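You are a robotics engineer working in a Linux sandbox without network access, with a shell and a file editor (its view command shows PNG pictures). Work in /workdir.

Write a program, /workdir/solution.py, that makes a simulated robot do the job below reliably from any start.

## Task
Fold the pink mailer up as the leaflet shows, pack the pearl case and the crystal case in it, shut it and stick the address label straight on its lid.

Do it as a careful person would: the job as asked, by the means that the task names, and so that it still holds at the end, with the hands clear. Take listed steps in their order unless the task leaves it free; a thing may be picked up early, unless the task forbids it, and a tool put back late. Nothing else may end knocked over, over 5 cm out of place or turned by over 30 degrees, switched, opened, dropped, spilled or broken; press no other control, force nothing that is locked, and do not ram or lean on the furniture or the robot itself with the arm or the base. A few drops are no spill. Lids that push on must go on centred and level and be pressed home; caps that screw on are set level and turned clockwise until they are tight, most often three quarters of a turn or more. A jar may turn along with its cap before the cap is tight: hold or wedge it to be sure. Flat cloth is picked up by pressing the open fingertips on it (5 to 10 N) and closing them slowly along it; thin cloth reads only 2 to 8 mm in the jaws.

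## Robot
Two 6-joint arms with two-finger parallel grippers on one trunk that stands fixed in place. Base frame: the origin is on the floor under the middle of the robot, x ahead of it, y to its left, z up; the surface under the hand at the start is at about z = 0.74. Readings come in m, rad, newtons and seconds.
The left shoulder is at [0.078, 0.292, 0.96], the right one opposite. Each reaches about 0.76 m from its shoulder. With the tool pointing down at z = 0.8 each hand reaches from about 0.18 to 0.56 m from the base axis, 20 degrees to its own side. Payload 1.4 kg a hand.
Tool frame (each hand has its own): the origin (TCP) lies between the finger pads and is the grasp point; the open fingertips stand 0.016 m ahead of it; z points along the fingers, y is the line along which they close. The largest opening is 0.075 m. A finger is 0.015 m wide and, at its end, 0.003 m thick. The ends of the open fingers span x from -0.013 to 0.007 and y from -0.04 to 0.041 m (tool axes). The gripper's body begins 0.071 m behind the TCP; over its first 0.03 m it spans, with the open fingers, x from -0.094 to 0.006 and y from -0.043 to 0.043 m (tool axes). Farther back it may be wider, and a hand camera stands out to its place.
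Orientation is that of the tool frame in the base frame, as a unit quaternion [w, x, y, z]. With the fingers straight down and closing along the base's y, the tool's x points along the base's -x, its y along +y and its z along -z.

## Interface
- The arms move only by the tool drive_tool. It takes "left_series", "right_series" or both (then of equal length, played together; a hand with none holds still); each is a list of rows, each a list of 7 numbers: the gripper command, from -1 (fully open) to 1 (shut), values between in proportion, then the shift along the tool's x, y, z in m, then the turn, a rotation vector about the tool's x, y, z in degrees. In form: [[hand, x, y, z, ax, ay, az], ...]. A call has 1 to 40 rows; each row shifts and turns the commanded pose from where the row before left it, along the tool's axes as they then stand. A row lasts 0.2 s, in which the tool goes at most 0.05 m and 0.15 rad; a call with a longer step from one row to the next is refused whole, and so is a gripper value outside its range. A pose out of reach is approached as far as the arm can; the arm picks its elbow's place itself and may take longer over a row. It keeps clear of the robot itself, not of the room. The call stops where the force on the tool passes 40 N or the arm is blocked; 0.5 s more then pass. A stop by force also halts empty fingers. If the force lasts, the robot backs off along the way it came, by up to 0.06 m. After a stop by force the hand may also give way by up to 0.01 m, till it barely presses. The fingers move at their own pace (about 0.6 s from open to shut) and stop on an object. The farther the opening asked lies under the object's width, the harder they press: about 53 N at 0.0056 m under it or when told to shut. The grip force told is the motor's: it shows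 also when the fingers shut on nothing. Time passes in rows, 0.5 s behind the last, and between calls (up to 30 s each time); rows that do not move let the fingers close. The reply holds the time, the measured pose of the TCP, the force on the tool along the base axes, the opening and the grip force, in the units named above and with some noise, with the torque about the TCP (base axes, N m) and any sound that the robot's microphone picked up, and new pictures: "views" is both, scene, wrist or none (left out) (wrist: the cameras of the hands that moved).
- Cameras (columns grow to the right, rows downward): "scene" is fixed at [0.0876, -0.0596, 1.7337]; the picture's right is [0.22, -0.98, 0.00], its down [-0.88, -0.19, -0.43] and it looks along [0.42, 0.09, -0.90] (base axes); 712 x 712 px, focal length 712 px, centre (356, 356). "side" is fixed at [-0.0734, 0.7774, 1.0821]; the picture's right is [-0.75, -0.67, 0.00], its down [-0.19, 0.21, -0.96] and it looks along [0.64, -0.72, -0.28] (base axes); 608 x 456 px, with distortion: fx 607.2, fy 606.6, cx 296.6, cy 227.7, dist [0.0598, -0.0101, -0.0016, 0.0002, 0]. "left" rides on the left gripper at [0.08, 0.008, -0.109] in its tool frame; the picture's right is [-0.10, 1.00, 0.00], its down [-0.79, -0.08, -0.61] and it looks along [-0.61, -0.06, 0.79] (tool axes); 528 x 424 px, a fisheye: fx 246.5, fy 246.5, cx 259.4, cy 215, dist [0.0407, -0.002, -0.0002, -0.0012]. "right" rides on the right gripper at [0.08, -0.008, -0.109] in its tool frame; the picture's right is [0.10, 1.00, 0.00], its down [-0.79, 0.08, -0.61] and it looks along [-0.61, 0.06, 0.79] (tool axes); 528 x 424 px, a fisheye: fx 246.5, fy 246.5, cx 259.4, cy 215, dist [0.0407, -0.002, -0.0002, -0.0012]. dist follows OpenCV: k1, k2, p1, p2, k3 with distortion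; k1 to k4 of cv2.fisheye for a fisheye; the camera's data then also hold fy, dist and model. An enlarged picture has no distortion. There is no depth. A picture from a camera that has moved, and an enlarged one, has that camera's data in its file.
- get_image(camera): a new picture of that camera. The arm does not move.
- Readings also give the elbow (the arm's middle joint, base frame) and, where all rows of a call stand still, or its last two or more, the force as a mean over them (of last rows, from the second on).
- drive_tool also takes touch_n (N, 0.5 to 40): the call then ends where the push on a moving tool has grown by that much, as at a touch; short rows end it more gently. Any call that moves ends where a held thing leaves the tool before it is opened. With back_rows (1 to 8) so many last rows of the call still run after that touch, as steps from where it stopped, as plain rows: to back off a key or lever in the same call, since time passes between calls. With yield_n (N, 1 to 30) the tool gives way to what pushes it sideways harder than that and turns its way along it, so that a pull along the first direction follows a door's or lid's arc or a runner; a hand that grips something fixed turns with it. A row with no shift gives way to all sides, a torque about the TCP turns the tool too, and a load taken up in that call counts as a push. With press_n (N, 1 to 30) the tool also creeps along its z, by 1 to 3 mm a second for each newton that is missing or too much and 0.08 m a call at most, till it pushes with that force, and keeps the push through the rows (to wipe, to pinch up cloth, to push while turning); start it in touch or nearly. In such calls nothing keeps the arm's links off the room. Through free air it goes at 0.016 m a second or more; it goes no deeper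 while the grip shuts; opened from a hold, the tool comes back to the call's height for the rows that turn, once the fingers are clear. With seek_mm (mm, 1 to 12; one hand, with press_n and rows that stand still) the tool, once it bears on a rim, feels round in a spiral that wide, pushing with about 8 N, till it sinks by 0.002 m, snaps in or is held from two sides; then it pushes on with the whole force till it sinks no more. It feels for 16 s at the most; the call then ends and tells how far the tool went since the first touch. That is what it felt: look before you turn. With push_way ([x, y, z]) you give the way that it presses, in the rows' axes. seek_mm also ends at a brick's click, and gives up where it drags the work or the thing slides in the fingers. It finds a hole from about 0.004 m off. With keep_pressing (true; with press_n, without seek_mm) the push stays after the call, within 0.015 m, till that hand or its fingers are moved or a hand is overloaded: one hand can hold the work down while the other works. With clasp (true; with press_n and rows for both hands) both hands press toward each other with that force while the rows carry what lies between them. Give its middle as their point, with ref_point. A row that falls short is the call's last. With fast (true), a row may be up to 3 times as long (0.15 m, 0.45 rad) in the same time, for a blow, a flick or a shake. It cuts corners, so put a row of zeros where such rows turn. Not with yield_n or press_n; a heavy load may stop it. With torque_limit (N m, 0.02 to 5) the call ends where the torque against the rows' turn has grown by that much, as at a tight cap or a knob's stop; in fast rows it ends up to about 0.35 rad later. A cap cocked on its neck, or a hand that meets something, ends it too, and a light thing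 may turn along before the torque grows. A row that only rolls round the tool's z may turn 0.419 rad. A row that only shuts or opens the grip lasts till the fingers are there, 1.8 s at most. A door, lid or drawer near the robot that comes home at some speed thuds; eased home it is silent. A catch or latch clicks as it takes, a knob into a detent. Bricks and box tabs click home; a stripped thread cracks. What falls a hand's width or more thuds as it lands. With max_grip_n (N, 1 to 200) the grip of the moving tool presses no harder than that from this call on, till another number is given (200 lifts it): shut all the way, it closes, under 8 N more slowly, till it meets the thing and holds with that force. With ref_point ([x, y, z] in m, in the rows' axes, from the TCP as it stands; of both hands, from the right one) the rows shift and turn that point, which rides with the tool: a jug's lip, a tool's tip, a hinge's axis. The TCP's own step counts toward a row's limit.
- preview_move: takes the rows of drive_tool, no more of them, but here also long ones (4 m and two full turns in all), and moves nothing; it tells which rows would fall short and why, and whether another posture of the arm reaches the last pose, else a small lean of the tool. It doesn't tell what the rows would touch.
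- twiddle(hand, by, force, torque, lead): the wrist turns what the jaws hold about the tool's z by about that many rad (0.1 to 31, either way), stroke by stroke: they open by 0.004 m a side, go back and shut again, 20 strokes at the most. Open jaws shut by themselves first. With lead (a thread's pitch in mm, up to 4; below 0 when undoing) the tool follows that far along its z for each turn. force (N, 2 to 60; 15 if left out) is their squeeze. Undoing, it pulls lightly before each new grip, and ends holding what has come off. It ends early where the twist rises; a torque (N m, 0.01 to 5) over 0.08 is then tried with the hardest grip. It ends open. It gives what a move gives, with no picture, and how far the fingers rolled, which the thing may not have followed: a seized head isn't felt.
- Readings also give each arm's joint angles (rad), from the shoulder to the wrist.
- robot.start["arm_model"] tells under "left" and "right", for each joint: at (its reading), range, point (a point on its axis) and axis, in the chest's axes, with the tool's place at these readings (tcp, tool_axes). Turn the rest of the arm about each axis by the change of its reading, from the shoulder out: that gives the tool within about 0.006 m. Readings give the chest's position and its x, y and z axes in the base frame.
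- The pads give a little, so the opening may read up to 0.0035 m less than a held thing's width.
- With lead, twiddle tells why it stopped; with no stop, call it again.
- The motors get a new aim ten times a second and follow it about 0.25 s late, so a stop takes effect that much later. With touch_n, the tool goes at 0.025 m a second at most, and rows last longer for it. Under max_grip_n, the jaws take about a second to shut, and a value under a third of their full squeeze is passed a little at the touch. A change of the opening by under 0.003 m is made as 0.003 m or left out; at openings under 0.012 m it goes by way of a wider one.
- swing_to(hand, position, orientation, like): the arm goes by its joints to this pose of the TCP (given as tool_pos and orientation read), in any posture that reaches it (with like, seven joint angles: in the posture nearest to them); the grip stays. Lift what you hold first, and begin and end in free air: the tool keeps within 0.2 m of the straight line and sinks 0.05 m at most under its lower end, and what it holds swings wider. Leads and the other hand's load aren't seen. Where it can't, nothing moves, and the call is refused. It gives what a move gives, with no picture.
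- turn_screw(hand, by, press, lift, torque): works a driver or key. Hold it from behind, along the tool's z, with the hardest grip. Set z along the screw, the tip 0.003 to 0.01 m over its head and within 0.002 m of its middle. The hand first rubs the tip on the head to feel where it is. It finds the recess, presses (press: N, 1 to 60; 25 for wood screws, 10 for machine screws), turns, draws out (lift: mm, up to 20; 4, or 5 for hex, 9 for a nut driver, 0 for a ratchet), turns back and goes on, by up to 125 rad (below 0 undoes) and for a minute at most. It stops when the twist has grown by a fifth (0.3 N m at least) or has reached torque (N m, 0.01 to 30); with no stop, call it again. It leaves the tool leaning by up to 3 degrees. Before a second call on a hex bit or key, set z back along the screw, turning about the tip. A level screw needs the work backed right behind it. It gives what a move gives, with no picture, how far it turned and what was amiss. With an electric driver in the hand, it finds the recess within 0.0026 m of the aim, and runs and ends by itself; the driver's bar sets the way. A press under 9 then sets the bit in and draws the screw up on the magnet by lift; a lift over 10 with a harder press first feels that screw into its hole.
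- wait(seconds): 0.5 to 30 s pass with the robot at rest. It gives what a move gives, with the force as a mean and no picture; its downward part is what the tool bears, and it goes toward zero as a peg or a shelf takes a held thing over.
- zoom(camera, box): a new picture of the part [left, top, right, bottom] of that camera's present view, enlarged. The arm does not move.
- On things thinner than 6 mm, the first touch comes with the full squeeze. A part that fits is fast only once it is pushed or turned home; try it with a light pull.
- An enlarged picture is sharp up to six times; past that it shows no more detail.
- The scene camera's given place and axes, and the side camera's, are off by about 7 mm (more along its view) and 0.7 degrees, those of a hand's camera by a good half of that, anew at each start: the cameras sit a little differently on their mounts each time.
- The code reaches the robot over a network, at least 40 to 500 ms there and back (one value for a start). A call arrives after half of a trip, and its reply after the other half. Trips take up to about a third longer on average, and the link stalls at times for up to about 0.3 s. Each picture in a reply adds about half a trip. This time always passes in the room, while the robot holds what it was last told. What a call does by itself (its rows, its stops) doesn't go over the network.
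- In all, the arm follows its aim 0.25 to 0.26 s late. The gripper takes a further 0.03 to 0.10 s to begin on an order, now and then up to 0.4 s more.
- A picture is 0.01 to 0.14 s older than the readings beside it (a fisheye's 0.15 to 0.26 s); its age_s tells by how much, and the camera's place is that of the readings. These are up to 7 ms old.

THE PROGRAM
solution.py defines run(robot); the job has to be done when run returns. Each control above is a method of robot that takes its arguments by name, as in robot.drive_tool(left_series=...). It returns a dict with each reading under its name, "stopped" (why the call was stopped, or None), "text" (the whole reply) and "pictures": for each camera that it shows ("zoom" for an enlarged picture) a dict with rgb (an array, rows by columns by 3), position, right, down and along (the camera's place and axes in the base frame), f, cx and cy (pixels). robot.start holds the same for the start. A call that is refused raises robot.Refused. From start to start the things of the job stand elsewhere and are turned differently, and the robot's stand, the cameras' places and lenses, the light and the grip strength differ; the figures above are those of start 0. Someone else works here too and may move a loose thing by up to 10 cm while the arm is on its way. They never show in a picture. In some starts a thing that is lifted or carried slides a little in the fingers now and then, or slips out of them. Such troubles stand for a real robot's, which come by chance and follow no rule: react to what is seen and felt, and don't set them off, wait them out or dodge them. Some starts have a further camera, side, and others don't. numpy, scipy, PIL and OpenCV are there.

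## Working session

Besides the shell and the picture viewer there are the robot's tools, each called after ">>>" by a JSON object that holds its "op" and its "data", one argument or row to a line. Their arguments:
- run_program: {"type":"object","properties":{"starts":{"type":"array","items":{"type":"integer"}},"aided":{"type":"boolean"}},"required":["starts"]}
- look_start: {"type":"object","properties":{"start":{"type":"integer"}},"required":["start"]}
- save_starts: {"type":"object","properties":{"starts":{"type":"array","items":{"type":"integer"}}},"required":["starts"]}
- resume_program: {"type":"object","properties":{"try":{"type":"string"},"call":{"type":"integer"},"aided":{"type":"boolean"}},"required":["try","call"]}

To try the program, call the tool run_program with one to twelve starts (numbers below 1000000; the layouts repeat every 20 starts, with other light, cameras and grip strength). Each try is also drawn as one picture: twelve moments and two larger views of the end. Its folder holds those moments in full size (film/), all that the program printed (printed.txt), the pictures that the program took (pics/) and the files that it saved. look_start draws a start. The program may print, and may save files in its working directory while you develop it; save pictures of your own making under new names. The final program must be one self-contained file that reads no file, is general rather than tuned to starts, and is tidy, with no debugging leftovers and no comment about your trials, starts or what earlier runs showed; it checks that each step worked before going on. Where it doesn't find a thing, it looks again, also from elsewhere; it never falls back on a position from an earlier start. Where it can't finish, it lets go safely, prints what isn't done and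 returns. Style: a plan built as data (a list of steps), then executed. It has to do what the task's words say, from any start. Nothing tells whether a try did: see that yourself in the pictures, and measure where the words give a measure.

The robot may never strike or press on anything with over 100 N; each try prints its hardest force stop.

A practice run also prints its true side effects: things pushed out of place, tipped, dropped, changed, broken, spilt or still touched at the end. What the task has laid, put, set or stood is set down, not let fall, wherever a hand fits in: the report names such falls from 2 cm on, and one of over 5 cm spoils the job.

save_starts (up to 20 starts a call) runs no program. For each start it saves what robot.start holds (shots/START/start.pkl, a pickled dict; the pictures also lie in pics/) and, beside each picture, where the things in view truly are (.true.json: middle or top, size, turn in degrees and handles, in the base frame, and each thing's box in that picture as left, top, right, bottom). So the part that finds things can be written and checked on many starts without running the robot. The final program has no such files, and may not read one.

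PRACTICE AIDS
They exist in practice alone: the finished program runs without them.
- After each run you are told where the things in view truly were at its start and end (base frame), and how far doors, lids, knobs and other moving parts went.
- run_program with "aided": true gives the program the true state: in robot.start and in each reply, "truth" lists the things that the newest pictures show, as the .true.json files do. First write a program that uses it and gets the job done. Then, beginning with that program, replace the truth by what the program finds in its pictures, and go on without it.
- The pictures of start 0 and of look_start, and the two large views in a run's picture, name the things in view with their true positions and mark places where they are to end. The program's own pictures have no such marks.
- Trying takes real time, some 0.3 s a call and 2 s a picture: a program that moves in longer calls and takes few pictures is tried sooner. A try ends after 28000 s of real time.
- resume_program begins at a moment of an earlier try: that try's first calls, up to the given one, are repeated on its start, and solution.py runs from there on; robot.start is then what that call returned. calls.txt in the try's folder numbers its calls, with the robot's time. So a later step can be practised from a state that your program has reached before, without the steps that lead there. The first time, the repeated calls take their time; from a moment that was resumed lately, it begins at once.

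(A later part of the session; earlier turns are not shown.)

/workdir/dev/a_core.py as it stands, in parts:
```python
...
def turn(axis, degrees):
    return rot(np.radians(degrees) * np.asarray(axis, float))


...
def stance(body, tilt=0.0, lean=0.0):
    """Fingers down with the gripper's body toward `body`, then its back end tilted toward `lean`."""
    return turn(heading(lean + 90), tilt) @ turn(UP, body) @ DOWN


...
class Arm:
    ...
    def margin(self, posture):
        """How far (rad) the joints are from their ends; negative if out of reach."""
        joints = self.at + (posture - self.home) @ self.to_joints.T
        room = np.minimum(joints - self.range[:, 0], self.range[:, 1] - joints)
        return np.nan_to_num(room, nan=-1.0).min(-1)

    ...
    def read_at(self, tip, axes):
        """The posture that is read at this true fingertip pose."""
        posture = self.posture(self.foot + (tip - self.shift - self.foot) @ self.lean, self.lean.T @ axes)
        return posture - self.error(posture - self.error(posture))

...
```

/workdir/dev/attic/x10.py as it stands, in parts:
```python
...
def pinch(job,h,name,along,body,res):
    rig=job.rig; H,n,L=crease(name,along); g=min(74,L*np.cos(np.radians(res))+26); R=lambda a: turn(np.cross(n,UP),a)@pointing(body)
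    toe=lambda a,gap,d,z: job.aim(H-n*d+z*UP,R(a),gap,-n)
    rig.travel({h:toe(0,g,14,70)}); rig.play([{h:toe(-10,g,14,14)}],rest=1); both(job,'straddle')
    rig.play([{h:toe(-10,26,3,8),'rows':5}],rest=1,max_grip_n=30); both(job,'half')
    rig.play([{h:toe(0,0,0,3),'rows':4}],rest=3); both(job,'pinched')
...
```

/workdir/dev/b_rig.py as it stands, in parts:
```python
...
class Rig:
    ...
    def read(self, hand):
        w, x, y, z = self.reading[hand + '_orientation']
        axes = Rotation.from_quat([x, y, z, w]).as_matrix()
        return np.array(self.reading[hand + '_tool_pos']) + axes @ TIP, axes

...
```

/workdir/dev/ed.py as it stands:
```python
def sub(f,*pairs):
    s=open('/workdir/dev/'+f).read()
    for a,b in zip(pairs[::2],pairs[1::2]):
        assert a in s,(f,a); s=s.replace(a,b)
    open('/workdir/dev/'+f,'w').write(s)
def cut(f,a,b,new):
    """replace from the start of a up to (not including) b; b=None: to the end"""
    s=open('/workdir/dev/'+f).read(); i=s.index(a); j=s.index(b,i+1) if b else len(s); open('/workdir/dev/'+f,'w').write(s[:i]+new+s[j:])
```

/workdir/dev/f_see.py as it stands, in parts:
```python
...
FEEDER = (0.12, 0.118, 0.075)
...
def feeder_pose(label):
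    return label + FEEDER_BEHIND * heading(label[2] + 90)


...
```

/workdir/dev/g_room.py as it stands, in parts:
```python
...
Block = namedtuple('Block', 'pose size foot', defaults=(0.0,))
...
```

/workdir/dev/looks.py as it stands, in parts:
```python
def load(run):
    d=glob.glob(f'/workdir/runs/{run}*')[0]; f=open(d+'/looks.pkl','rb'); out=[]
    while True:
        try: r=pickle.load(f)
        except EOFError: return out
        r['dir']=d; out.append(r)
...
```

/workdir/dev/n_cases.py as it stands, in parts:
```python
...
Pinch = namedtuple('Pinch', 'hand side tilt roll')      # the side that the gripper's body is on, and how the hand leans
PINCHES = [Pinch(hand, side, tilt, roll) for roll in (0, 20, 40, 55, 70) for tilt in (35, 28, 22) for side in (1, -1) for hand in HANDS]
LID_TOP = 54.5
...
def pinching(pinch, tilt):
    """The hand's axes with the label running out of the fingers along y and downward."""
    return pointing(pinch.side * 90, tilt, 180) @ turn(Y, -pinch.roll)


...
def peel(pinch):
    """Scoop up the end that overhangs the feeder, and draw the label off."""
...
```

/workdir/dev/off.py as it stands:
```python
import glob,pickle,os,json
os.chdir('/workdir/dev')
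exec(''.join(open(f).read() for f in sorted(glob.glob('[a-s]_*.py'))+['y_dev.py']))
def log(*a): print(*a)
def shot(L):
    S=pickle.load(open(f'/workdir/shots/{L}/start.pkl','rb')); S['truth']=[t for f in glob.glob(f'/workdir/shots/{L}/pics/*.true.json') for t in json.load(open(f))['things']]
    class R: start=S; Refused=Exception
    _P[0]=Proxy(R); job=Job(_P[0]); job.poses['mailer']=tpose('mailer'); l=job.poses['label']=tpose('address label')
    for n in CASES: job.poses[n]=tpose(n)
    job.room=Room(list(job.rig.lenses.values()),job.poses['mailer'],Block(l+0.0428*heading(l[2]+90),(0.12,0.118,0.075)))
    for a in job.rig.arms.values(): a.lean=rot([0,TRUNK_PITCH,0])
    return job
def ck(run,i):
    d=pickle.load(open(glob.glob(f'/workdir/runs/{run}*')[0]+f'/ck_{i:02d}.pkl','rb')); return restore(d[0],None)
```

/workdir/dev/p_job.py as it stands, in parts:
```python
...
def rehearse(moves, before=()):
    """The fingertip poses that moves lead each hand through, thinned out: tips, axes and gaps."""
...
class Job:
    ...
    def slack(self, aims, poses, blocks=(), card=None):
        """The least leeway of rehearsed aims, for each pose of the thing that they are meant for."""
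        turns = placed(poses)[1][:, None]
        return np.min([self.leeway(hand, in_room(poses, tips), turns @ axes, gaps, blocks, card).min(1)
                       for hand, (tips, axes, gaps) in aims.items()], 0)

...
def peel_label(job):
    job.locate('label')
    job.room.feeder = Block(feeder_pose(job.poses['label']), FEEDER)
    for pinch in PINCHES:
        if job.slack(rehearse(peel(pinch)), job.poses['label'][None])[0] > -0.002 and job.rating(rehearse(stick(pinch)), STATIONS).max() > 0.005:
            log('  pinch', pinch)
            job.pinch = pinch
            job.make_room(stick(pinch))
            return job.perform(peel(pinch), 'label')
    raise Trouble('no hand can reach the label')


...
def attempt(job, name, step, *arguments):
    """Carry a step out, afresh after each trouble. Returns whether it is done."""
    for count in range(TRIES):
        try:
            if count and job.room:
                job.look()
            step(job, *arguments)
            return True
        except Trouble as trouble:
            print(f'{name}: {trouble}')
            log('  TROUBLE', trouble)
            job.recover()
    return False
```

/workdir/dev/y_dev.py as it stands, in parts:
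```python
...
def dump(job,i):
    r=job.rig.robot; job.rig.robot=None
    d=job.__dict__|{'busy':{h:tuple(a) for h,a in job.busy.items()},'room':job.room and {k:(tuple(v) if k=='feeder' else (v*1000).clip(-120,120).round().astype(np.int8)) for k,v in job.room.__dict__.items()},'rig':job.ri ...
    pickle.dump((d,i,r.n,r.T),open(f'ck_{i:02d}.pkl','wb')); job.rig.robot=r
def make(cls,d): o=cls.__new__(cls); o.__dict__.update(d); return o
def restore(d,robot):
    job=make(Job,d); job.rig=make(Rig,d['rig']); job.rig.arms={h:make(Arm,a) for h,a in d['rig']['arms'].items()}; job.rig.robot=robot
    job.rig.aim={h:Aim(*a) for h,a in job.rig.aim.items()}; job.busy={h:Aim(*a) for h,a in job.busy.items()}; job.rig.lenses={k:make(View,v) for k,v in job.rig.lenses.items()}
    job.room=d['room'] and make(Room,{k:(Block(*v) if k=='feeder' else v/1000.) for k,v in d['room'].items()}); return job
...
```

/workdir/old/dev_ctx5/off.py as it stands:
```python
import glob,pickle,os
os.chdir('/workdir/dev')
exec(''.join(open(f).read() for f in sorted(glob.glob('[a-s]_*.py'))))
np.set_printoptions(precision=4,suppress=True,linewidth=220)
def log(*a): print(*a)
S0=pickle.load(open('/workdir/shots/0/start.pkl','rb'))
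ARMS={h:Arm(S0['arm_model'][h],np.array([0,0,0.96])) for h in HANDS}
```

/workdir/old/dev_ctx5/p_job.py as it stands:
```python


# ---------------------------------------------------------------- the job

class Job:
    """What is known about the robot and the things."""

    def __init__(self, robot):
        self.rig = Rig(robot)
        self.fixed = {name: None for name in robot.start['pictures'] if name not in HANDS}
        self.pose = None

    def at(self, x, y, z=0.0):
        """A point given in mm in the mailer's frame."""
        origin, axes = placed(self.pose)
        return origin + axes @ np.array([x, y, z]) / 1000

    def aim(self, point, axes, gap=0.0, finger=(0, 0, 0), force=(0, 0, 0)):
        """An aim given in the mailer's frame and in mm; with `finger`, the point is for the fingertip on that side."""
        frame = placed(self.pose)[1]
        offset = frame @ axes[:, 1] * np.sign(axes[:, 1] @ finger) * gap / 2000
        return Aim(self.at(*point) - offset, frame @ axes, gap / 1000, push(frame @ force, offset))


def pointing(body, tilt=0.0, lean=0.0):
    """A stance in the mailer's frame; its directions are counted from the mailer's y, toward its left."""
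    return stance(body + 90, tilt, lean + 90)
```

```bash
cd /workdir/dev; cat > t1.py <<'E'
exec(open('/workdir/dev/off.py').read())
for L in (2,4):
    job=shot(L); f=job.room.feeder; job.room.feeder=Block(f.pose,np.array(f.size)-[0.02,0.02,0.012]); print(L,job.poses['label'])
    for side in (1,-1):
      for tilt in (5,15,22,28,35,50,65,80):
        out=[]
        for roll in (-100,-90,-80,-70,-60,-50,-40,-20,0):
            a=rehearse([m for m in peel(Pinch('right',side,tilt,roll))])['right']; k=a[0][:,2]<0.075+0.02; a={'right':[c[k] for c in a]}
            s=job.slack(a, job.poses['label'][None])[0]
            out.append(f'{max(s,-0.099)*1000:4.0f}')
        print(f'{side:2d}',f'{tilt:2d}',''.join(out))
E
python3 t1.py; python3 -c "
import cv2,numpy as np
ims=[cv2.imread(f'/workdir/shots/{L}/pics/'+[f for f in __import__('os').listdir(f'/workdir/shots/{L}/pics') if f.endswith('scene.png')][0]) for L in (2,4)]
cv2.imwrite('/workdir/view/m.png',np.hstack(ims))"
```

```text
2 [   0.141   -0.522 -166.   ]
 1  5  -99 -99 -19 -18 -13  -8  -4  -8  -4
 1 15  -99 -99 -17 -13  -8  -8 -13 -20 -13
 1 22  -99 -99 -18  -8  -4 -11 -19 -25 -19
 1 28  -99 -99 -21  -5  -5 -12 -22 -31 -25
 1 35  -99 -99 -25  -2  -5 -14 -23 -39 -33
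 1 50  -99 -99 -37  -0  -7 -16 -26 -47 -54
 1 65  -99 -99 -54  -2 -25 -29 -28 -44 -99
 1 80  -99 -99 -73 -38 -30 -57 -66 -66 -99
-1  5  -99 -24 -19 -18 -13  -8  -4  -3  -3
-1 15  -99 -30 -17 -13  -8  -2   2  -7 -12
-1 22  -99 -34 -13  -8  -4   1  -3 -17 -19
-1 28  -99 -38  -9  -5  -0  -1  -9 -24 -25
-1 35  -99 -43  -7  -2   3  -6 -15 -32 -33
-1 50  -99 -52 -21 -15 -12 -14 -26 -46 -72
-1 65  -99 -60 -22 -38 -34 -32 -32 -54 -99
-1 80  -99 -66 -30 -37 -56 -67 -66 -99 -99
4 [  0.241  -0.32  -83.   ]
 1  5  -99 -23 -33 -33 -33 -34 -35 -35 -27
 1 15  -99 -22 -32 -38 -41 -43 -42 -44 -31
 1 22  -99 -23 -29 -41 -49 -49 -46 -50 -37
 1 28  -99 -25 -27 -42 -55 -54 -50 -55 -49
 1 35  -99 -29 -32 -44 -62 -59 -54 -60 -70
 1 50  -99 -41 -44 -52 -73 -57 -62 -60 -99
 1 65  -99 -57 -56 -58 -80 -70 -75 -60 -99
 1 80  -99 -65 -65 -67 -71 -79 -79 -79 -99
-1  5  -99 -99 -19 -18 -13 -14 -16 -15 -17
-1 15  -99 -99 -17 -15 -20 -24 -28 -27 -29
-1 22  -99 -99 -13 -18 -24 -30 -36 -35 -37
-1 28  -99 -99 -12 -20 -28 -35 -42 -42 -41
-1 35  -99 -99 -12 -22 -32 -40 -49 -45 -48
-1 50  -99 -99 -17 -25 -34 -42 -52 -59 -61
-1 65  -99 -99 -30 -22 -34 -33 -45 -57 -60
-1 80  -99 -99 -45 -21 -43 -66 -66 -66 -77
```

View /workdir/view/m.png

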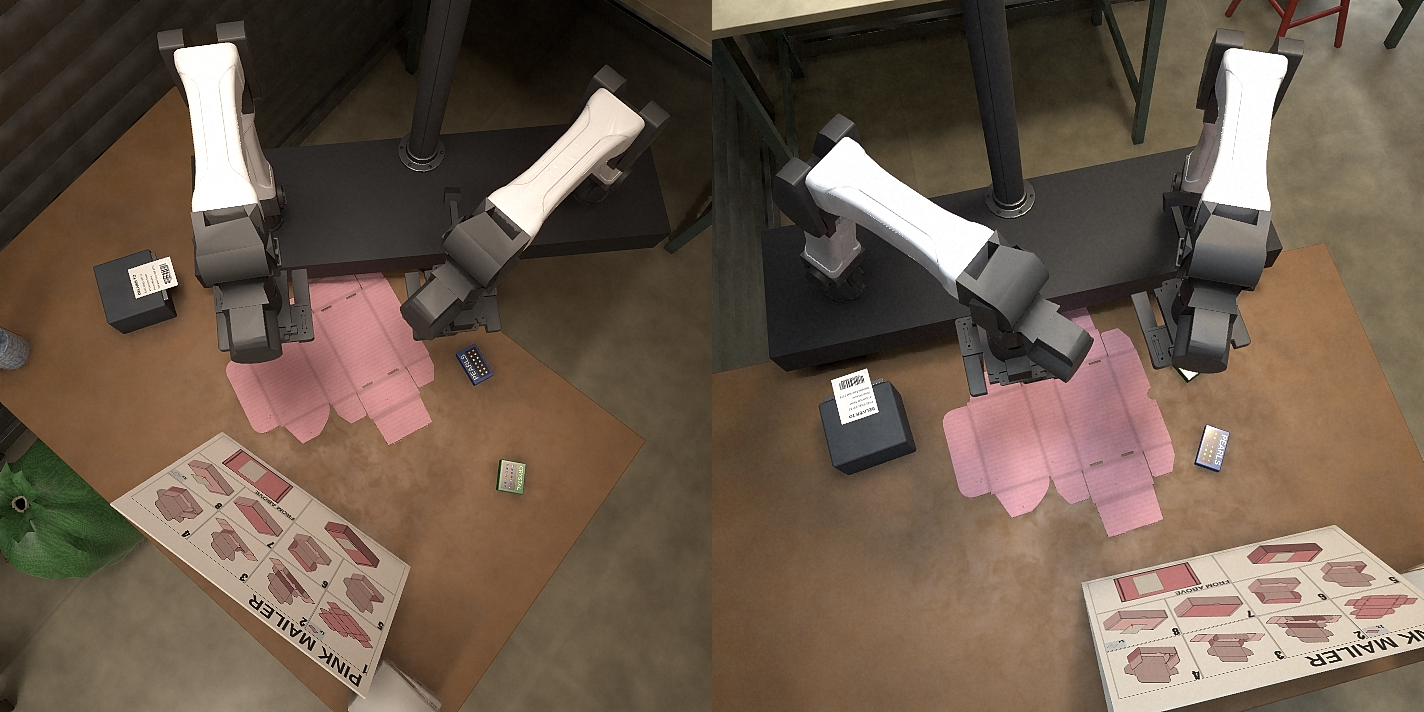

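```bash
cd /workdir/dev; cat > /tmp/e.py <<'E'
import sys; sys.path.insert(0,'/workdir/dev')
from ed import *
sub('n_cases.py',"for roll in (0, 20, 40, 55, 70) for tilt in (35, 28, 22)","for roll in (0, 20, 40, 60) for tilt in (35, 28, 22)","turn(Y, -pinch.roll)","turn(Y, pinch.roll)")
sub('p_job.py',"    job.room.feeder = Block(feeder_pose(job.poses['label']), FEEDER)\n","    job.room.feeder = Block(feeder_pose(job.poses['label']), np.subtract(FEEDER, 0.014))     # now the fingers have to come close to it\n",
"[None])[0] > -0.002 and","[None])[0] > 0 and")
E
python3 /tmp/e.py; cat > snap <<'E'
#!/bin/bash
mkdir -p /workdir/dev/snaps; d=/workdir/dev/snaps/$1; mkdir -p $d; cp /workdir/dev/[a-y]_*.py $d/
E
chmod +x snap; ./snap a; ./bld; ./dry 15 10
```

```text
built 116559
15 2:34,2,-90r14 3:30,0,-90r14 5:32,0,-90r14 6:30,0,-90r14 7:32,0,-90r14 8:34,0,-90r14 9:38,0,-90r14 P355,-1,35,0r 21:39,0,-72r14 28s Traceback line 2251, in dump < line 2270, in run _pickle.PicklingError: Can't pickle <class 'sol.Pinch'>: import of module 'sol' failed
10 2:29,-2,-96r13 2:29,-2,-96r13 3:30,-2,-90r14 4:28,-2,-90r13 Sc 4:30,0,-90r14 5:32,0,-90r14 6:30,0,-90r14 7:32,0,-90r14 8:34,0,-90r14 9:37,2,-114r14 10:35,0,-90r14 13:39,-2,-90r14 14:39,4,-90r14 P406,-1,22,0r 21:39,0,-72r14 44s Traceback line 2251, in dump < line 2270, in run _pickle.PicklingError: Can't pickle <class 'sol.Pinch'>: import of module 'sol' failed
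```

```bash
cd /workdir/dev; cat > /tmp/e.py <<'E'
import sys; sys.path.insert(0,'/workdir/dev')
from ed import *
sub('y_dev.py',"d=job.__dict__|{","d=job.__dict__|{'pinch':job.pinch and tuple(job.pinch),","job=make(Job,d);","job=make(Job,d); job.pinch=job.pinch and Pinch(*job.pinch);")
sub('p_job.py',"            print(f'{name}: {trouble}')\n","")
E
python3 /tmp/e.py; ./bld; ./dry 15
```

```text
built 116601
15 2:34,2,-90r14 3:30,0,-90r14 5:32,0,-90r14 6:30,0,-90r14 7:32,0,-90r14 8:34,0,-90r14 9:38,0,-90r14 P355,-1,35,0r 21:39,0,-72r14 28s ok
```

>>> {"op": "run_program", "data": {
  "starts": [15,1,3],
  "aided": true
}}

```text
start 15: the program ran to its end; ended at 129 s after 90 calls; force stops 0; side effects: none; picture: runs/063_start15/film.png
truly, at the start (base frame, m): pink mailer middle [0.354, 0.019, 0.741], turned -81.0 degrees; pearl case middle [0.572, 0.284, 0.748], turned 77.0 degrees; pink mailer inside top [0.358, 0.019, 0.742], turned -81.0 degrees; crystal case middle [0.456, 0.288, 0.748], turned 117.0 degrees; address label middle [0.562, -0.215, 0.815], turned -54.0 degrees; pink mailer right front ear middle [0.294, -0.104, 0.741], turned to -0.0 degrees (shut 90.0, open 0.0); pink mailer right outer wall middle [0.372, -0.1, 0.741], turned to -0.0 degrees (shut 90.0, open 0.0); pink mailer right wall top middle [0.377, -0.129, 0.741], turned to 0.0 degrees (shut 90.0, open 0.0); pink mailer right inner wall middle [0.382, -0.158, 0.741], turned to 0.0 degrees (shut 90.0, open 0.0); pink mailer front wall middle [0.276, 0.006, 0.741], turned to 0.0 degrees (shut 90.0, open 0.0); pink mailer right back ear middle [0.448, -0.08, 0.741], turned to 0.0 degrees (shut 90.0, open 0.0); pink mailer back wall middle [0.433, 0.031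, 0.741], turned to -0.0 degrees (shut 90.0, open 0.0); pink mailer left inner wall middle [0.327, 0.196, 0.741], turned to 0.0 degrees (shut 90.0, open 0.0); pink mailer left wall top middle [0.331, 0.166, 0.741], turned to 0.0 degrees (shut 90.0, open 0.0); pink mailer left outer wall middle [0.336, 0.137, 0.741], turned to -0.0 degrees (shut 90.0, open 0.0); pink mailer right lid wing middle [0.527, -0.058, 0.741], turned to 0.0 degrees (shut 90.0, open 0.0)
truly, at the end (base frame, m): pink mailer middle [0.354, 0.019, 0.741], turned -81.0 degrees; pearl case middle [0.572, 0.284, 0.748], turned 77.0 degrees; pink mailer inside top [0.358, 0.019, 0.742], turned -81.0 degrees; crystal case middle [0.456, 0.288, 0.748], turned 117.0 degrees; address label middle [0.562, -0.215, 0.815], turned -54.0 degrees; pink mailer left inner wall middle [0.327, 0.196, 0.741], turned to 0.0 degrees (shut 90.0, open 0.0); pink mailer left wall top middle [0.331, 0.166, 0.741], turned to 0.0 degrees (shut 90.0, open 0.0); pink mailer right inner wall middle [0.382, -0.158, 0.741], turned to 0.0 degrees (shut 90.0, open 0.0); pink mailer left outer wall middle [0.336, 0.137, 0.741], turned to -0.0 degrees (shut 90.0, open 0.0); pink mailer right wall top middle [0.377, -0.129, 0.741], turned to 0.0 degrees (shut 90.0, open 0.0); pink mailer left back ear middle [0.414, 0.141, 0.741], turned to 0.0 degrees (shut 90.0, open 0.0); pink mailer left front ear middle [0.26, 0.117, 0.741], turned to -0.0 degrees (shut 90.0, open 0.0); pink mailer right front ear middle [0.294, -0.104, 0.741], turned to -0.0 degrees (shut 90.0, open 0.0); pink mailer right outer wall middle [0.372, -0.1, 0.741], turned to -0.0 degrees (shut 90.0, open 0.0); pink mailer left lid wing middle [0.495, 0.144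, 0.741], turned to 0.0 degrees (shut 90.0, open 0.0); label feeder middle [0.596, -0.189, 0.777], turned -54.0 degrees
truly, parts that move: pink mailer right front ear turns from 90 (shut) to 0 (open) degrees: -0 at the start, -0 to -0 on the way, -0 at the end; pink mailer right outer wall turns from 90 (shut) to 0 (open) degrees: -0 at the start, -0 to -0 on the way, -0 at the end; pink mailer right wall top turns from 90 (shut) to 0 (open) degrees: 0 at the start, 0 to 0 on the way, 0 at the end; pink mailer right inner wall turns from 90 (shut) to 0 (open) degrees: 0 at the start, 0 to 0 on the way, 0 at the end; pink mailer front wall turns from 90 (shut) to 0 (open) degrees: 0 at the start, 0 to 0 on the way, 0 at the end; pink mailer right back ear turns from 90 (shut) to 0 (open) degrees: 0 at the start, 0 to 0 on the way, 0 at the end; pink mailer back wall turns from 90 (shut) to 0 (open) degrees: -0 at the start, -0 to -0 on the way, -0 at the end; pink mailer left inner wall turns from 90 (shut) to 0 (open) degrees: 0 at the start, 0 to 0 on the way, 0 at the end

start 1: the program ran to its end; ended at 116 s after 86 calls; force stops 0; side effects: none; picture: runs/063_start1/film.png
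truly, at the start (base frame, m): pink mailer middle [0.361, -0.129, 0.741], turned -109.0 degrees; pearl case middle [0.492, 0.115, 0.748], turned -180.0 degrees; pink mailer inside top [0.365, -0.13, 0.742], turned -109.0 degrees; crystal case middle [0.619, 0.053, 0.748], turned -18.0 degrees; address label middle [0.53, -0.431, 0.815], turned -93.0 degrees; pink mailer right outer wall middle [0.322, -0.242, 0.741], turned to -0.0 degrees (shut 90.0, open 0.0); pink mailer right wall top middle [0.312, -0.27, 0.741], turned to 0.0 degrees (shut 90.0, open 0.0); pink mailer right inner wall middle [0.302, -0.298, 0.741], turned to 0.0 degrees (shut 90.0, open 0.0); pink mailer right front ear middle [0.25, -0.209, 0.741], turned to -0.0 degrees (shut 90.0, open 0.0); pink mailer right back ear middle [0.398, -0.26, 0.741], turned to 0.0 degrees (shut 90.0, open 0.0); pink mailer front wall middle [0.286, -0.103, 0.741], turned to 0.0 degrees (shut 90.0, open 0.0); pink mailer back wall middle [0.436, -0.155, 0.741], turned to -0.0 degrees (shut 90.0, open 0.0); pink mailer right lid wing middle [0.477, -0.278, 0.741], turned to 0.0 degrees (shut 90.0, open 0.0); pink mailer lid middle [0.51, -0.181, 0.741], turned to -0.0 degrees (shut 90.0, open 0.0); pink mailer left outer wall middle [0.4, -0.016, 0.741], turned to -0.0 degrees (shut 90.0, open 0.0); pink mailer left front ear middle [0.324, 0.002, 0.741], turned to -0.0 degrees (shut 90.0, open 0.0)
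truly, at the end (base frame, m): pink mailer middle [0.361, -0.129, 0.741], turned -109.0 degrees; pearl case middle [0.492, 0.115, 0.748], turned -180.0 degrees; pink mailer inside top [0.365, -0.13, 0.742], turned -109.0 degrees; crystal case middle [0.619, 0.053, 0.748], turned -18.0 degrees; address label middle [0.53, -0.431, 0.815], turned -93.0 degrees; pink mailer right inner wall middle [0.302, -0.298, 0.741], turned to 0.0 degrees (shut 90.0, open 0.0); pink mailer right wall top middle [0.312, -0.27, 0.741], turned to 0.0 degrees (shut 90.0, open 0.0); pink mailer right outer wall middle [0.322, -0.242, 0.741], turned to -0.0 degrees (shut 90.0, open 0.0); pink mailer right back ear middle [0.398, -0.26, 0.741], turned to 0.0 degrees (shut 90.0, open 0.0); pink mailer right front ear middle [0.25, -0.209, 0.741], turned to -0.0 degrees (shut 90.0, open 0.0); pink mailer right lid wing middle [0.477, -0.278, 0.741], turned to 0.0 degrees (shut 90.0, open 0.0); label feeder middle [0.573, -0.433, 0.777], turned -93.0 degrees; pink mailer back wall middle [0.436, -0.155, 0.741], turned to -0.0 degrees (shut 90.0, open 0.0); pink mailer front wall middle [0.286, -0.103, 0.741], turned to 0.0 degrees (shut 90.0, open 0.0); pink mailer lid middle [0.51, -0.181, 0.741], turned to -0.0 degrees (shut 90.0, open 0.0); pink mailer tuck flap middle [0.58, -0.205, 0.741], turned to -0.0 degrees (shut 90.0, open 0.0)
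truly, parts that move: pink mailer right outer wall turns from 90 (shut) to 0 (open) degrees: -0 at the start, -0 to -0 on the way, -0 at the end; pink mailer right wall top turns from 90 (shut) to 0 (open) degrees: 0 at the start, 0 to 0 on the way, 0 at the end; pink mailer right inner wall turns from 90 (shut) to 0 (open) degrees: 0 at the start, 0 to 0 on the way, 0 at the end; pink mailer right front ear turns from 90 (shut) to 0 (open) degrees: -0 at the start, -0 to -0 on the way, -0 at the end; pink mailer right back ear turns from 90 (shut) to 0 (open) degrees: 0 at the start, 0 to 0 on the way, 0 at the end; pink mailer front wall turns from 90 (shut) to 0 (open) degrees: 0 at the start, 0 to 0 on the way, 0 at the end; pink mailer back wall turns from 90 (shut) to 0 (open) degrees: -0 at the start, -0 to -0 on the way, -0 at the end; pink mailer right lid wing turns from 90 (shut) to 0 (open) degrees: 0 at the start, 0 to 0 on the way, 0 at the end

start 3: the program ran to its end; ended at 137 s after 92 calls; force stops 0; side effects: none; picture: runs/063_start3/film.png
truly, at the start (base frame, m): pink mailer middle [0.367, 0.02, 0.741], turned 134.0 degrees; pearl case middle [0.463, 0.297, 0.748], turned 81.0 degrees; pink mailer inside top [0.364, 0.017, 0.742], turned 134.0 degrees; crystal case middle [0.331, 0.356, 0.748], turned 149.0 degrees; address label middle [0.522, -0.228, 0.815], turned -98.0 degrees; pink mailer back wall middle [0.31, -0.036, 0.741], turned to -0.0 degrees (shut 90.0, open 0.0); pink mailer right front ear middle [0.345, 0.154, 0.741], turned to -0.0 degrees (shut 90.0, open 0.0); pink mailer lid middle [0.254, -0.09, 0.741], turned to -0.0 degrees (shut 90.0, open 0.0); pink mailer left lid wing middle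 [0.324, -0.164, 0.741], turned to 0.0 degrees (shut 90.0, open 0.0); pink mailer left back ear middle [0.389, -0.115, 0.741], turned to 0.0 degrees (shut 90.0, open 0.0); pink mailer right wall top middle [0.263, 0.127, 0.741], turned to 0.0 degrees (shut 90.0, open 0.0); pink mailer right inner wall middle [0.242, 0.148, 0.741], turned to 0.0 degrees (shut 90.0, open 0.0); pink mailer right outer wall middle [0.284, 0.106, 0.741], turned to -0.0 degrees (shut 90.0, open 0.0); pink mailer tuck flap middle [0.2, -0.142, 0.741], turned to -0.0 degrees (shut 90.0, open 0.0); pink mailer left outer wall middle [0.45, -0.066, 0.741], turned to -0.0 degrees (shut 90.0, open 0.0); pink mailer right lid wing middle [0.182, -0.018, 0.741], turned to 0.0 degrees (shut 90.0, open 0.0)
truly, at the end (base frame, m): pink mailer middle [0.367, 0.02, 0.741], turned 134.0 degrees; pearl case middle [0.463, 0.297, 0.748], turned 81.0 degrees; pink mailer inside top [0.364, 0.017, 0.742], turned 134.0 degrees; crystal case middle [0.331, 0.356, 0.748], turned 149.0 degrees; address label middle [0.522, -0.228, 0.815], turned -98.0 degrees; pink mailer right front ear middle [0.345, 0.154, 0.741], turned to -0.0 degrees (shut 90.0, open 0.0); pink mailer right inner wall middle [0.242, 0.148, 0.741], turned to 0.0 degrees (shut 90.0, open 0.0); pink mailer left lid wing middle [0.324, -0.164, 0.741], turned to 0.0 degrees (shut 90.0, open 0.0); pink mailer right wall top middle [0.263, 0.127, 0.741], turned to 0.0 degrees (shut 90.0, open 0.0); pink mailer tuck flap middle [0.2, -0.142, 0.741], turned to -0.0 degrees (shut 90.0, open 0.0); pink mailer right outer wall middle [0.284, 0.106, 0.741], turned to -0.0 degrees (shut 90.0, open 0.0); label feeder middle [0.564, -0.234, 0.777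], turned -98.0 degrees; pink mailer left back ear middle [0.389, -0.115, 0.741], turned to 0.0 degrees (shut 90.0, open 0.0); pink mailer lid middle [0.254, -0.09, 0.741], turned to -0.0 degrees (shut 90.0, open 0.0); pink mailer front wall middle [0.424, 0.075, 0.741], turned to 0.0 degrees (shut 90.0, open 0.0); pink mailer right back ear middle [0.233, 0.046, 0.741], turned to 0.0 degrees (shut 90.0, open 0.0)
truly, parts that move: pink mailer back wall turns from 90 (shut) to 0 (open) degrees: -0 at the start, -0 to -0 on the way, -0 at the end; pink mailer right front ear turns from 90 (shut) to 0 (open) degrees: -0 at the start, -0 to -0 on the way, -0 at the end; pink mailer lid turns from 90 (shut) to 0 (open) degrees: -0 at the start, -0 to -0 on the way, -0 at the end; pink mailer left lid wing turns from 90 (shut) to 0 (open) degrees: 0 at the start, 0 to 0 on the way, 0 at the end; pink mailer left back ear turns from 90 (shut) to 0 (open) degrees: 0 at the start, 0 to 0 on the way, 0 at the end; pink mailer right wall top turns from 90 (shut) to 0 (open) degrees: 0 at the start, 0 to 0 on the way, 0 at the end; pink mailer right inner wall turns from 90 (shut) to 0 (open) degrees: 0 at the start, 0 to 0 on the way, 0 at the end; pink mailer right outer wall turns from 90 (shut) to 0 (open) degrees: -0 at the start, -0 to -0 on the way, -0 at the end
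```

```bash
cd /workdir/dev; for s in 15 1 3; do ./sm 063_start$s; done
```

```text
[0]  0 measure the arms against the mailer
[4] blank scene [0.3603 0.0012 -81.7579] 0.8408240442616599
[50]  1 look round | TROUBLE a pose lies out of the left arm's reach | TROUBLE a pose lies out of the left arm's reach | TROUBLE a pose lies out of the left arm's reach | TROUBLE a pose lies out of the left arm's reach
[90] GIVEN UP


[0]  0 measure the arms against the mailer
[4] blank scene [0.3715 -0.1153 -109.3745] 0.8121966325136877
[46]  1 look round | TROUBLE a pose lies out of the left arm's reach | TROUBLE a pose lies out of the left arm's reach | TROUBLE a pose lies out of the left arm's reach | TROUBLE a pose lies out of the left arm's reach
[86] GIVEN UP


[0]  0 measure the arms against the mailer
[4] blank scene [0.3656 0.0233 134.1075] 0.8487437432708819
[52]  1 look round | TROUBLE a pose lies out of the left arm's reach | TROUBLE a pose lies out of the left arm's reach | TROUBLE a pose lies out of the left arm's reach | TROUBLE a pose lies out of the left arm's reach
[92] GIVEN UP
```

```bash
cd /workdir/dev; cat > t1.py <<'E'
exec(open('/workdir/dev/off.py').read())
job=shot(15); arm=job.rig.arms['left']
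for z in (0.94,0.96,0.98,1.0):
    print(z,[round(float(arm.margin(arm.read_at(np.array([x,y,z]),stance(b,t,180)))),2) for x,y,b,t in [(0.35,0.25,0,0),(0.30,0.42,70,0),(0.44,0.17,0,0),(0.44,0.17,0,15),(0.42,0.2,0,10),(0.40,0.17,0,0),(0.30,0.17,-50,0)]])
for L in range(20):
    S=pickle.load(open(f'/workdir/shots/{L}/start.pkl','rb')); print(L,np.round(S['pictures']['scene']['position'],2),end='; ')
E
python3 t1.py
```

```text
0.94 [0.28, 0.31, 0.05, 0.46, 0.39, 0.17, 0.3]
0.96 [0.2, 0.23, -0.05, 0.38, 0.31, 0.08, 0.22]
0.98 [0.12, 0.15, -0.17, 0.3, 0.22, -0.0, 0.14]
1.0 [0.04, 0.07, -1.0, 0.21, 0.14, -0.1, 0.06]
0 [ 0.09 -0.06  1.73]; 1 [ 0.25 -0.05  1.83]; 2 [ 0.56 -0.18  1.8 ]; 3 [0.09 0.33 2.06]; 4 [ 0.63 -0.06  1.78]; 5 [0.02 0.06 1.71]; 6 [0.18 0.01 1.78]; 7 [ 0.6  -0.3   1.72]; 8 [ 0.27 -0.06  1.76]; 9 [ 0.04 -0.06  2.12]; 10 [-0.01 -0.06  2.1 ]; 11 [0.17 0.02 1.8 ]; 12 [0.13 0.01 1.8 ]; 13 [0.15 0.18 1.8 ]; 14 [0.27 0.06 1.82]; 15 [ 0.21 -0.13  1.73]; 16 [ 0.2  -0.16  1.78]; 17 [-0.02  0.17  1.72]; 18 [ 0.18 -0.04  1.72]; 19 [ 0.08 -0.22  2.1 ]; 
```

```bash
cd /workdir/dev; grep -h -B3 -A1 "click" ../runs/049_start15/log.txt | cut -c1-260 | head -30; grep -n "step 13" -A32 ../runs/062_start15/log.txt | cut -c1-200 | sed 's/^[0-9]*-//' | head -40
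```

```text
[221] rho 76 | L -80,-6,47 e 2,-0,-3 F 0.0,-0.1,6.6 g60 | R 101,29,19 e -1,-2,-2 F 0.5,0.4,7.9 g2 | box 3,-1,1 1 t0 rbe=67 rfe=79 riw=19
[222] rho 77 | L -81,-6,46 e 3,-0,-3 F -0.7,-0.1,7.6 g60 | R 101,29,19 e -1,-2,-2 F 1.1,-0.7,7.7 g2 | box 3,-1,1 1 t0 rbe=67 rfe=79 riw=19
[223] rho 79 | L -82,-6,45 e 4,-0,-4 F 2.2,-0.1,7.5 g60 | R 101,29,19 e -1,-2,-2 F -0.1,-0.9,9.0 g2 | box 3,-1,1 1 t0 rbe=67 rfe=79 riw=19
[224]   !! ['heard: click, click']
[224] press 11 | L -82,-7,42 e 3,-1,-6 F 1.4,-1.5,12.6 g60 | R 101,29,19 e -1,-2,-2 F -0.8,0.1,6.1 g2 | box 3,-1,1 1 t0 rbe=67 rfe=79 riw=19
--
[250] rho 76 | L -97,-5,52 e -5,-6,-6 F -0.5,0.2,7.6 g0 | R 82,-5,47 e -0,0,-3 F 0.2,-1.1,9.6 g60 | box -1,0,1 -1 t0 rbe=89 rfe=89 riw=113 row=89 rwt=52
[251] rho 77 | L -97,-5,52 e -5,-6,-6 F -1.0,-0.5,8.8 g0 | R 83,-5,46 e -1,1,-3 F -0.1,-1.2,8.9 g60 | box -1,0,1 -1 t0 rbe=90 rfe=90 riw=113 row=90 rwt=59
[252] rho 79 | L -97,-5,52 e -5,-6,-6 F -1.5,-0.4,8.9 g0 | R 84,-5,45 e -2,1,-3 F -0.4,-0.8,8.7 g60 | box -1,0,1 -1 t0 rbe=90 rfe=90 riw=113 row=90 rwt=66
[253]   !! ['heard: click, click']
[253] press 11 | L -97,-5,52 e -5,-6,-6 F -0.6,-1.1,8.3 g0 | R 84,-6,43 e -2,-0,-4 F -0.8,-0.8,12.2 g60 | box -1,0,1 -1 t0 rbe=90 rfe=90 riw=95 row=90 rwt=85
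139:[336] === step 13 lock the left side wall cpu 31
[341]     . r L -45,-58,24 e -2,-0,-1 F -0.8,-0.9,6.5 g2 | R 89,61,31 e -1,1,1 F 0.1,-1.4,0.0 g26  | box 0,0,1 0 t0 b=30 f=79 lfe=103 rbe=90 rfe=96 ri=19
[342]     . r L -45,-58,24 e -2,-0,-1 F -0.3,0.9,4.8 g2 | R 88,59,30 e -1,-1,0 F -1.0,1.9,0.3 g2  | box 0,0,1 -1 t0 b=30 f=79 lfe=103 rbe=89 rfe=96 ri=19
[343]     . r L -45,-58,24 e -2,0,-1 F -0.4,0.2,4.6 g2 | R 88,30,20 e -2,-1,-1 F 1.2,-2.5,10.0 g2  | box -1,1,1 0 t0 b=91 f=78 lbe=95 lfe=103 rbe=91 rfe=96 ri=19
[344]     . r L -45,-58,24 e -2,0,-1 F 0.5,-0.8,3.7 g2 | R 88,30,19 e -2,-1,-2 F -1.8,-0.5,10.8 g2  | box -1,1,1 0 t0 b=91 f=78 lbe=95 lfe=103 rbe=91 rfe=96 ri=19
[345]     . l L -44,-69,94 e -2,-1,0 F 1.5,1.3,-0.1 g24 | R 87,30,19 e -2,-1,-2 F -0.4,-0.2,10.0 g2 apart 21 | box -1,0,1 0 t0 b=91 f=78 lbe=95 lfe=103 rbe=91 rfe=96 ri=19
[347]     . r R 94,33,19 e -5,-0,-2 F -1.3,-0.7,6.7 g2  | box -3,-5,3 4 t1 b=91 f=79 lbe=95 rbe=66 rfe=74 ri=19
[350]   look [  0.373   0.004 -85.   ] off -5,3,4 b=91 rbe=66 
[352]     . l R 100,31,19 e -4,-0,-2 F -0.7,-0.6,6.2 g2 | L -211,0,7 e -1,0,-0 F -0.2,-0.6,1.5 g0  | box 0,1,3 -1 t1 b=91 f=79 li=22 rbe=66 rfe=74 ri=19
[353]     . l R 100,31,19 e -4,0,-2 F -0.9,0.3,7.7 g2 | L -95,1,59 e -1,1,0 F -2.1,-0.8,1.9 g53  | box 0,1,3 -1 t1 b=91 f=79 lbe=95 lfe=103 li=42 lo=91 lt=9 rbe=66 rfe=74 ri=19
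[354]     . l R 100,31,19 e -4,-0,-2 F -0.9,-1.3,8.2 g2 | L -80,3,51 e 1,3,4 F -1.6,-0.2,1.9 g44  | box 0,1,2 -1 t0 lbe=95 lfe=103 li=62 lo=91 lt=23 rbe=65 rfe=73 ri=19
[355]     . l R 102,32,19 e -3,1,-2 F 1.1,-1.8,9.3 g2 | L -78,6,35 e 1,6,5 F -1.0,0.3,0.9 g34  | box 2,2,1 -1 t0 lbe=96 lfe=98 li=108 lo=91 lt=21 rbe=65 rfe=72 ri=19
[356]     . l R 102,32,19 e -2,1,-2 F -0.1,-1.3,6.9 g2 | L -81,5,30 e 1,5,3 F 0.5,-0.1,1.7 g23  | box 3,2,1 -1 t0 lbe=95 lfe=90 li=129 lo=90 lt=21 rbe=65 rfe=72 ri=19
[357]   !! ['stopped in row 3 (left hand): the held thing left the tool; the commanded pose is now the measured one']
[358]     . l R 104,29,19 e -0,-2,-2 F -1.0,1.2,5.7 g2 | L -82,2,29 e 4,2,2 F 0.5,0.2,0.2 g14  | box 5,-1,1 -1 t0 lbe=92 lfe=90 li=125 lo=90 lt=40 rbe=66 rfe=74 ri=19
[359]     . l R 104,29,19 e 0,-2,-2 F -0.9,0.1,5.8 g2 | L -85,3,28 e 3,3,2 F 2.4,2.6,0.3 g8  | box 5,-1,1 -1 t0 lbe=90 lfe=90 li=126 lo=91 lt=51 rbe=66 rfe=74 ri=19
[361]     . l R 104,28,19 e -0,-3,-2 F -1.5,1.3,5.2 g2 | L -83,-0,42 e 3,-0,-0 F 1.7,-0.0,-1.3 g14  | box 5,-1,2 -1 t1 lbe=90 lfe=89 li=117 lo=90 lt=44 rbe=66 rfe=76 ri=19
[362]     . l R 104,28,19 e -0,-3,-2 F -1.3,0.1,5.1 g2 | L -83,1,48 e 1,1,-0 F -0.6,-0.1,0.7 g30  | box 5,-1,2 -1 t0 lbe=90 lfe=89 li=112 lo=89 lt=38 rbe=66 rfe=76 ri=19
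[363]     . l R 105,28,19 e 0,-3,-2 F -0.6,0.2,6.2 g2 | L -79,0,51 e 2,2,1 F 1.1,1.0,0.5 g49  | box 5,-0,1 -1 t0 lbe=90 lfe=89 li=103 lo=88 lt=39 rbe=65 rfe=76 ri=19
[364]     . l R 105,28,19 e 0,-3,-2 F -0.4,0.1,6.0 g2 | L -78,-2,49 e 1,-0,-2 F 0.2,0.2,2.1 g49  | box 5,-0,1 -1 t0 lbe=90 lfe=89 li=112 lo=89 lt=44 rbe=65 rfe=76 ri=19
[365]     . l R 105,28,19 e 0,-3,-2 F -1.3,0.4,4.8 g2 | L -79,-3,47 e 2,-0,-2 F 2.1,0.4,5.3 g52  | box 5,-0,1 -1 t0 lbe=90 lfe=89 li=110 lo=89 lt=48 rbe=65 rfe=76 ri=19
[366]     . l R 104,28,19 e 0,-3,-2 F -1.5,0.9,5.4 g2 | L -80,-5,47 e 3,0,-3 F 0.2,-0.9,8.8 g60  | box 5,-0,1 -2 t0 lbe=90 lfe=89 li=106 lo=89 lt=54 rbe=65 rfe=77 ri=19
[367]     . l R 104,28,19 e 0,-3,-2 F -1.2,-0.3,5.8 g2 | L -81,-5,46 e 3,1,-3 F 0.4,-0.8,7.3 g60  | box 5,-0,1 -2 t0 lbe=90 lfe=89 li=106 lo=89 lt=62 rbe=65 rfe=77 ri=19
[368]     . l R 104,28,19 e 0,-3,-2 F -0.6,-0.0,6.7 g2 | L -81,-5,46 e 4,1,-3 F 1.5,-0.3,8.3 g60 apart 28 | box 5,-0,1 -2 t0 lbe=90 lfe=90 li=110 lo=90 lt=63 rbe=65 rfe=77 ri=19
[369]     . l R 104,28,19 e 0,-3,-2 F -0.9,0.9,6.1 g2 | L -82,-6,44 e 4,0,-4 F 2.1,-1.2,14.3 g60 apart 28 | box 4,-0,1 -2 t0 lbe=90 lfe=90 li=109 lo=90 lt=66 rbe=65 rfe=77 ri=19
[370]     . l R 104,28,19 e 0,-3,-2 F -1.2,0.0,6.2 g2 | L -82,-6,43 e 3,-0,-5 F 1.7,-1.3,20.5 g60 apart 28 | box 4,-0,1 -2 t0 lbe=90 lfe=90 li=104 lo=90 lt=71 rbe=65 rfe=77 ri=19
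[371]     . l R 105,28,19 e 0,-3,-2 F -1.4,-0.1,5.7 g2 | L -84,-8,41 e 2,-2,-7 F 3.2,-2.8,25.4 g61 apart 28 | box 4,-0,1 -2 t0 lbe=90 lfe=90 li=103 lo=90 lt=73 rbe=65 rfe=77 ri=19
[372]     . l R 105,28,19 e 0,-3,-2 F -1.5,-0.4,6.7 g2 | L -80,-4,48 e 3,1,0 F -0.3,0.5,0.1 g60  | box 2,6,1 -5 t0 lbe=89 lfe=89 li=100 lo=88 lt=56 rbe=62 rfe=77 ri=19
[373]     . l R 105,28,19 e 0,-3,-2 F -0.0,-1.2,7.7 g2 | L -78,-4,80 e 0,1,-0 F -0.7,0.1,-0.9 g60  | box 2,7,1 -6 t0 lbe=89 lfe=87 li=73 lo=52 lt=40 rbe=61 rfe=77 ri=19
[376]     . r R 87,30,20 e 0,-1,-1 F -0.3,-1.9,5.1 g2  | box -1,5,1 -3 t0 b=90 f=81 lbe=89 rbe=96 rfe=96 ri=19
[377]     . r R 79,-25,90 e -0,-1,-3 F 0.1,0.3,-0.7 g16  | box -1,3,1 -2 t0 b=46 f=81 lbe=89 lfe=87 li=70 rbe=94 rfe=96 ri=19
[384]   look [  0.376   0.005 -87.   ] off 3,1,-2 b=89 li=70 lo=51 lt=38 unseen ['back']
[386]     . l L -44,-57,25 e -2,-0,1 F -1.5,-1.1,1.8 g34  | box 0,0,1 0 t0 b=46 f=81 lbe=90 lfe=87 li=70 lo=51 lt=38 rbe=94 rfe=96
```

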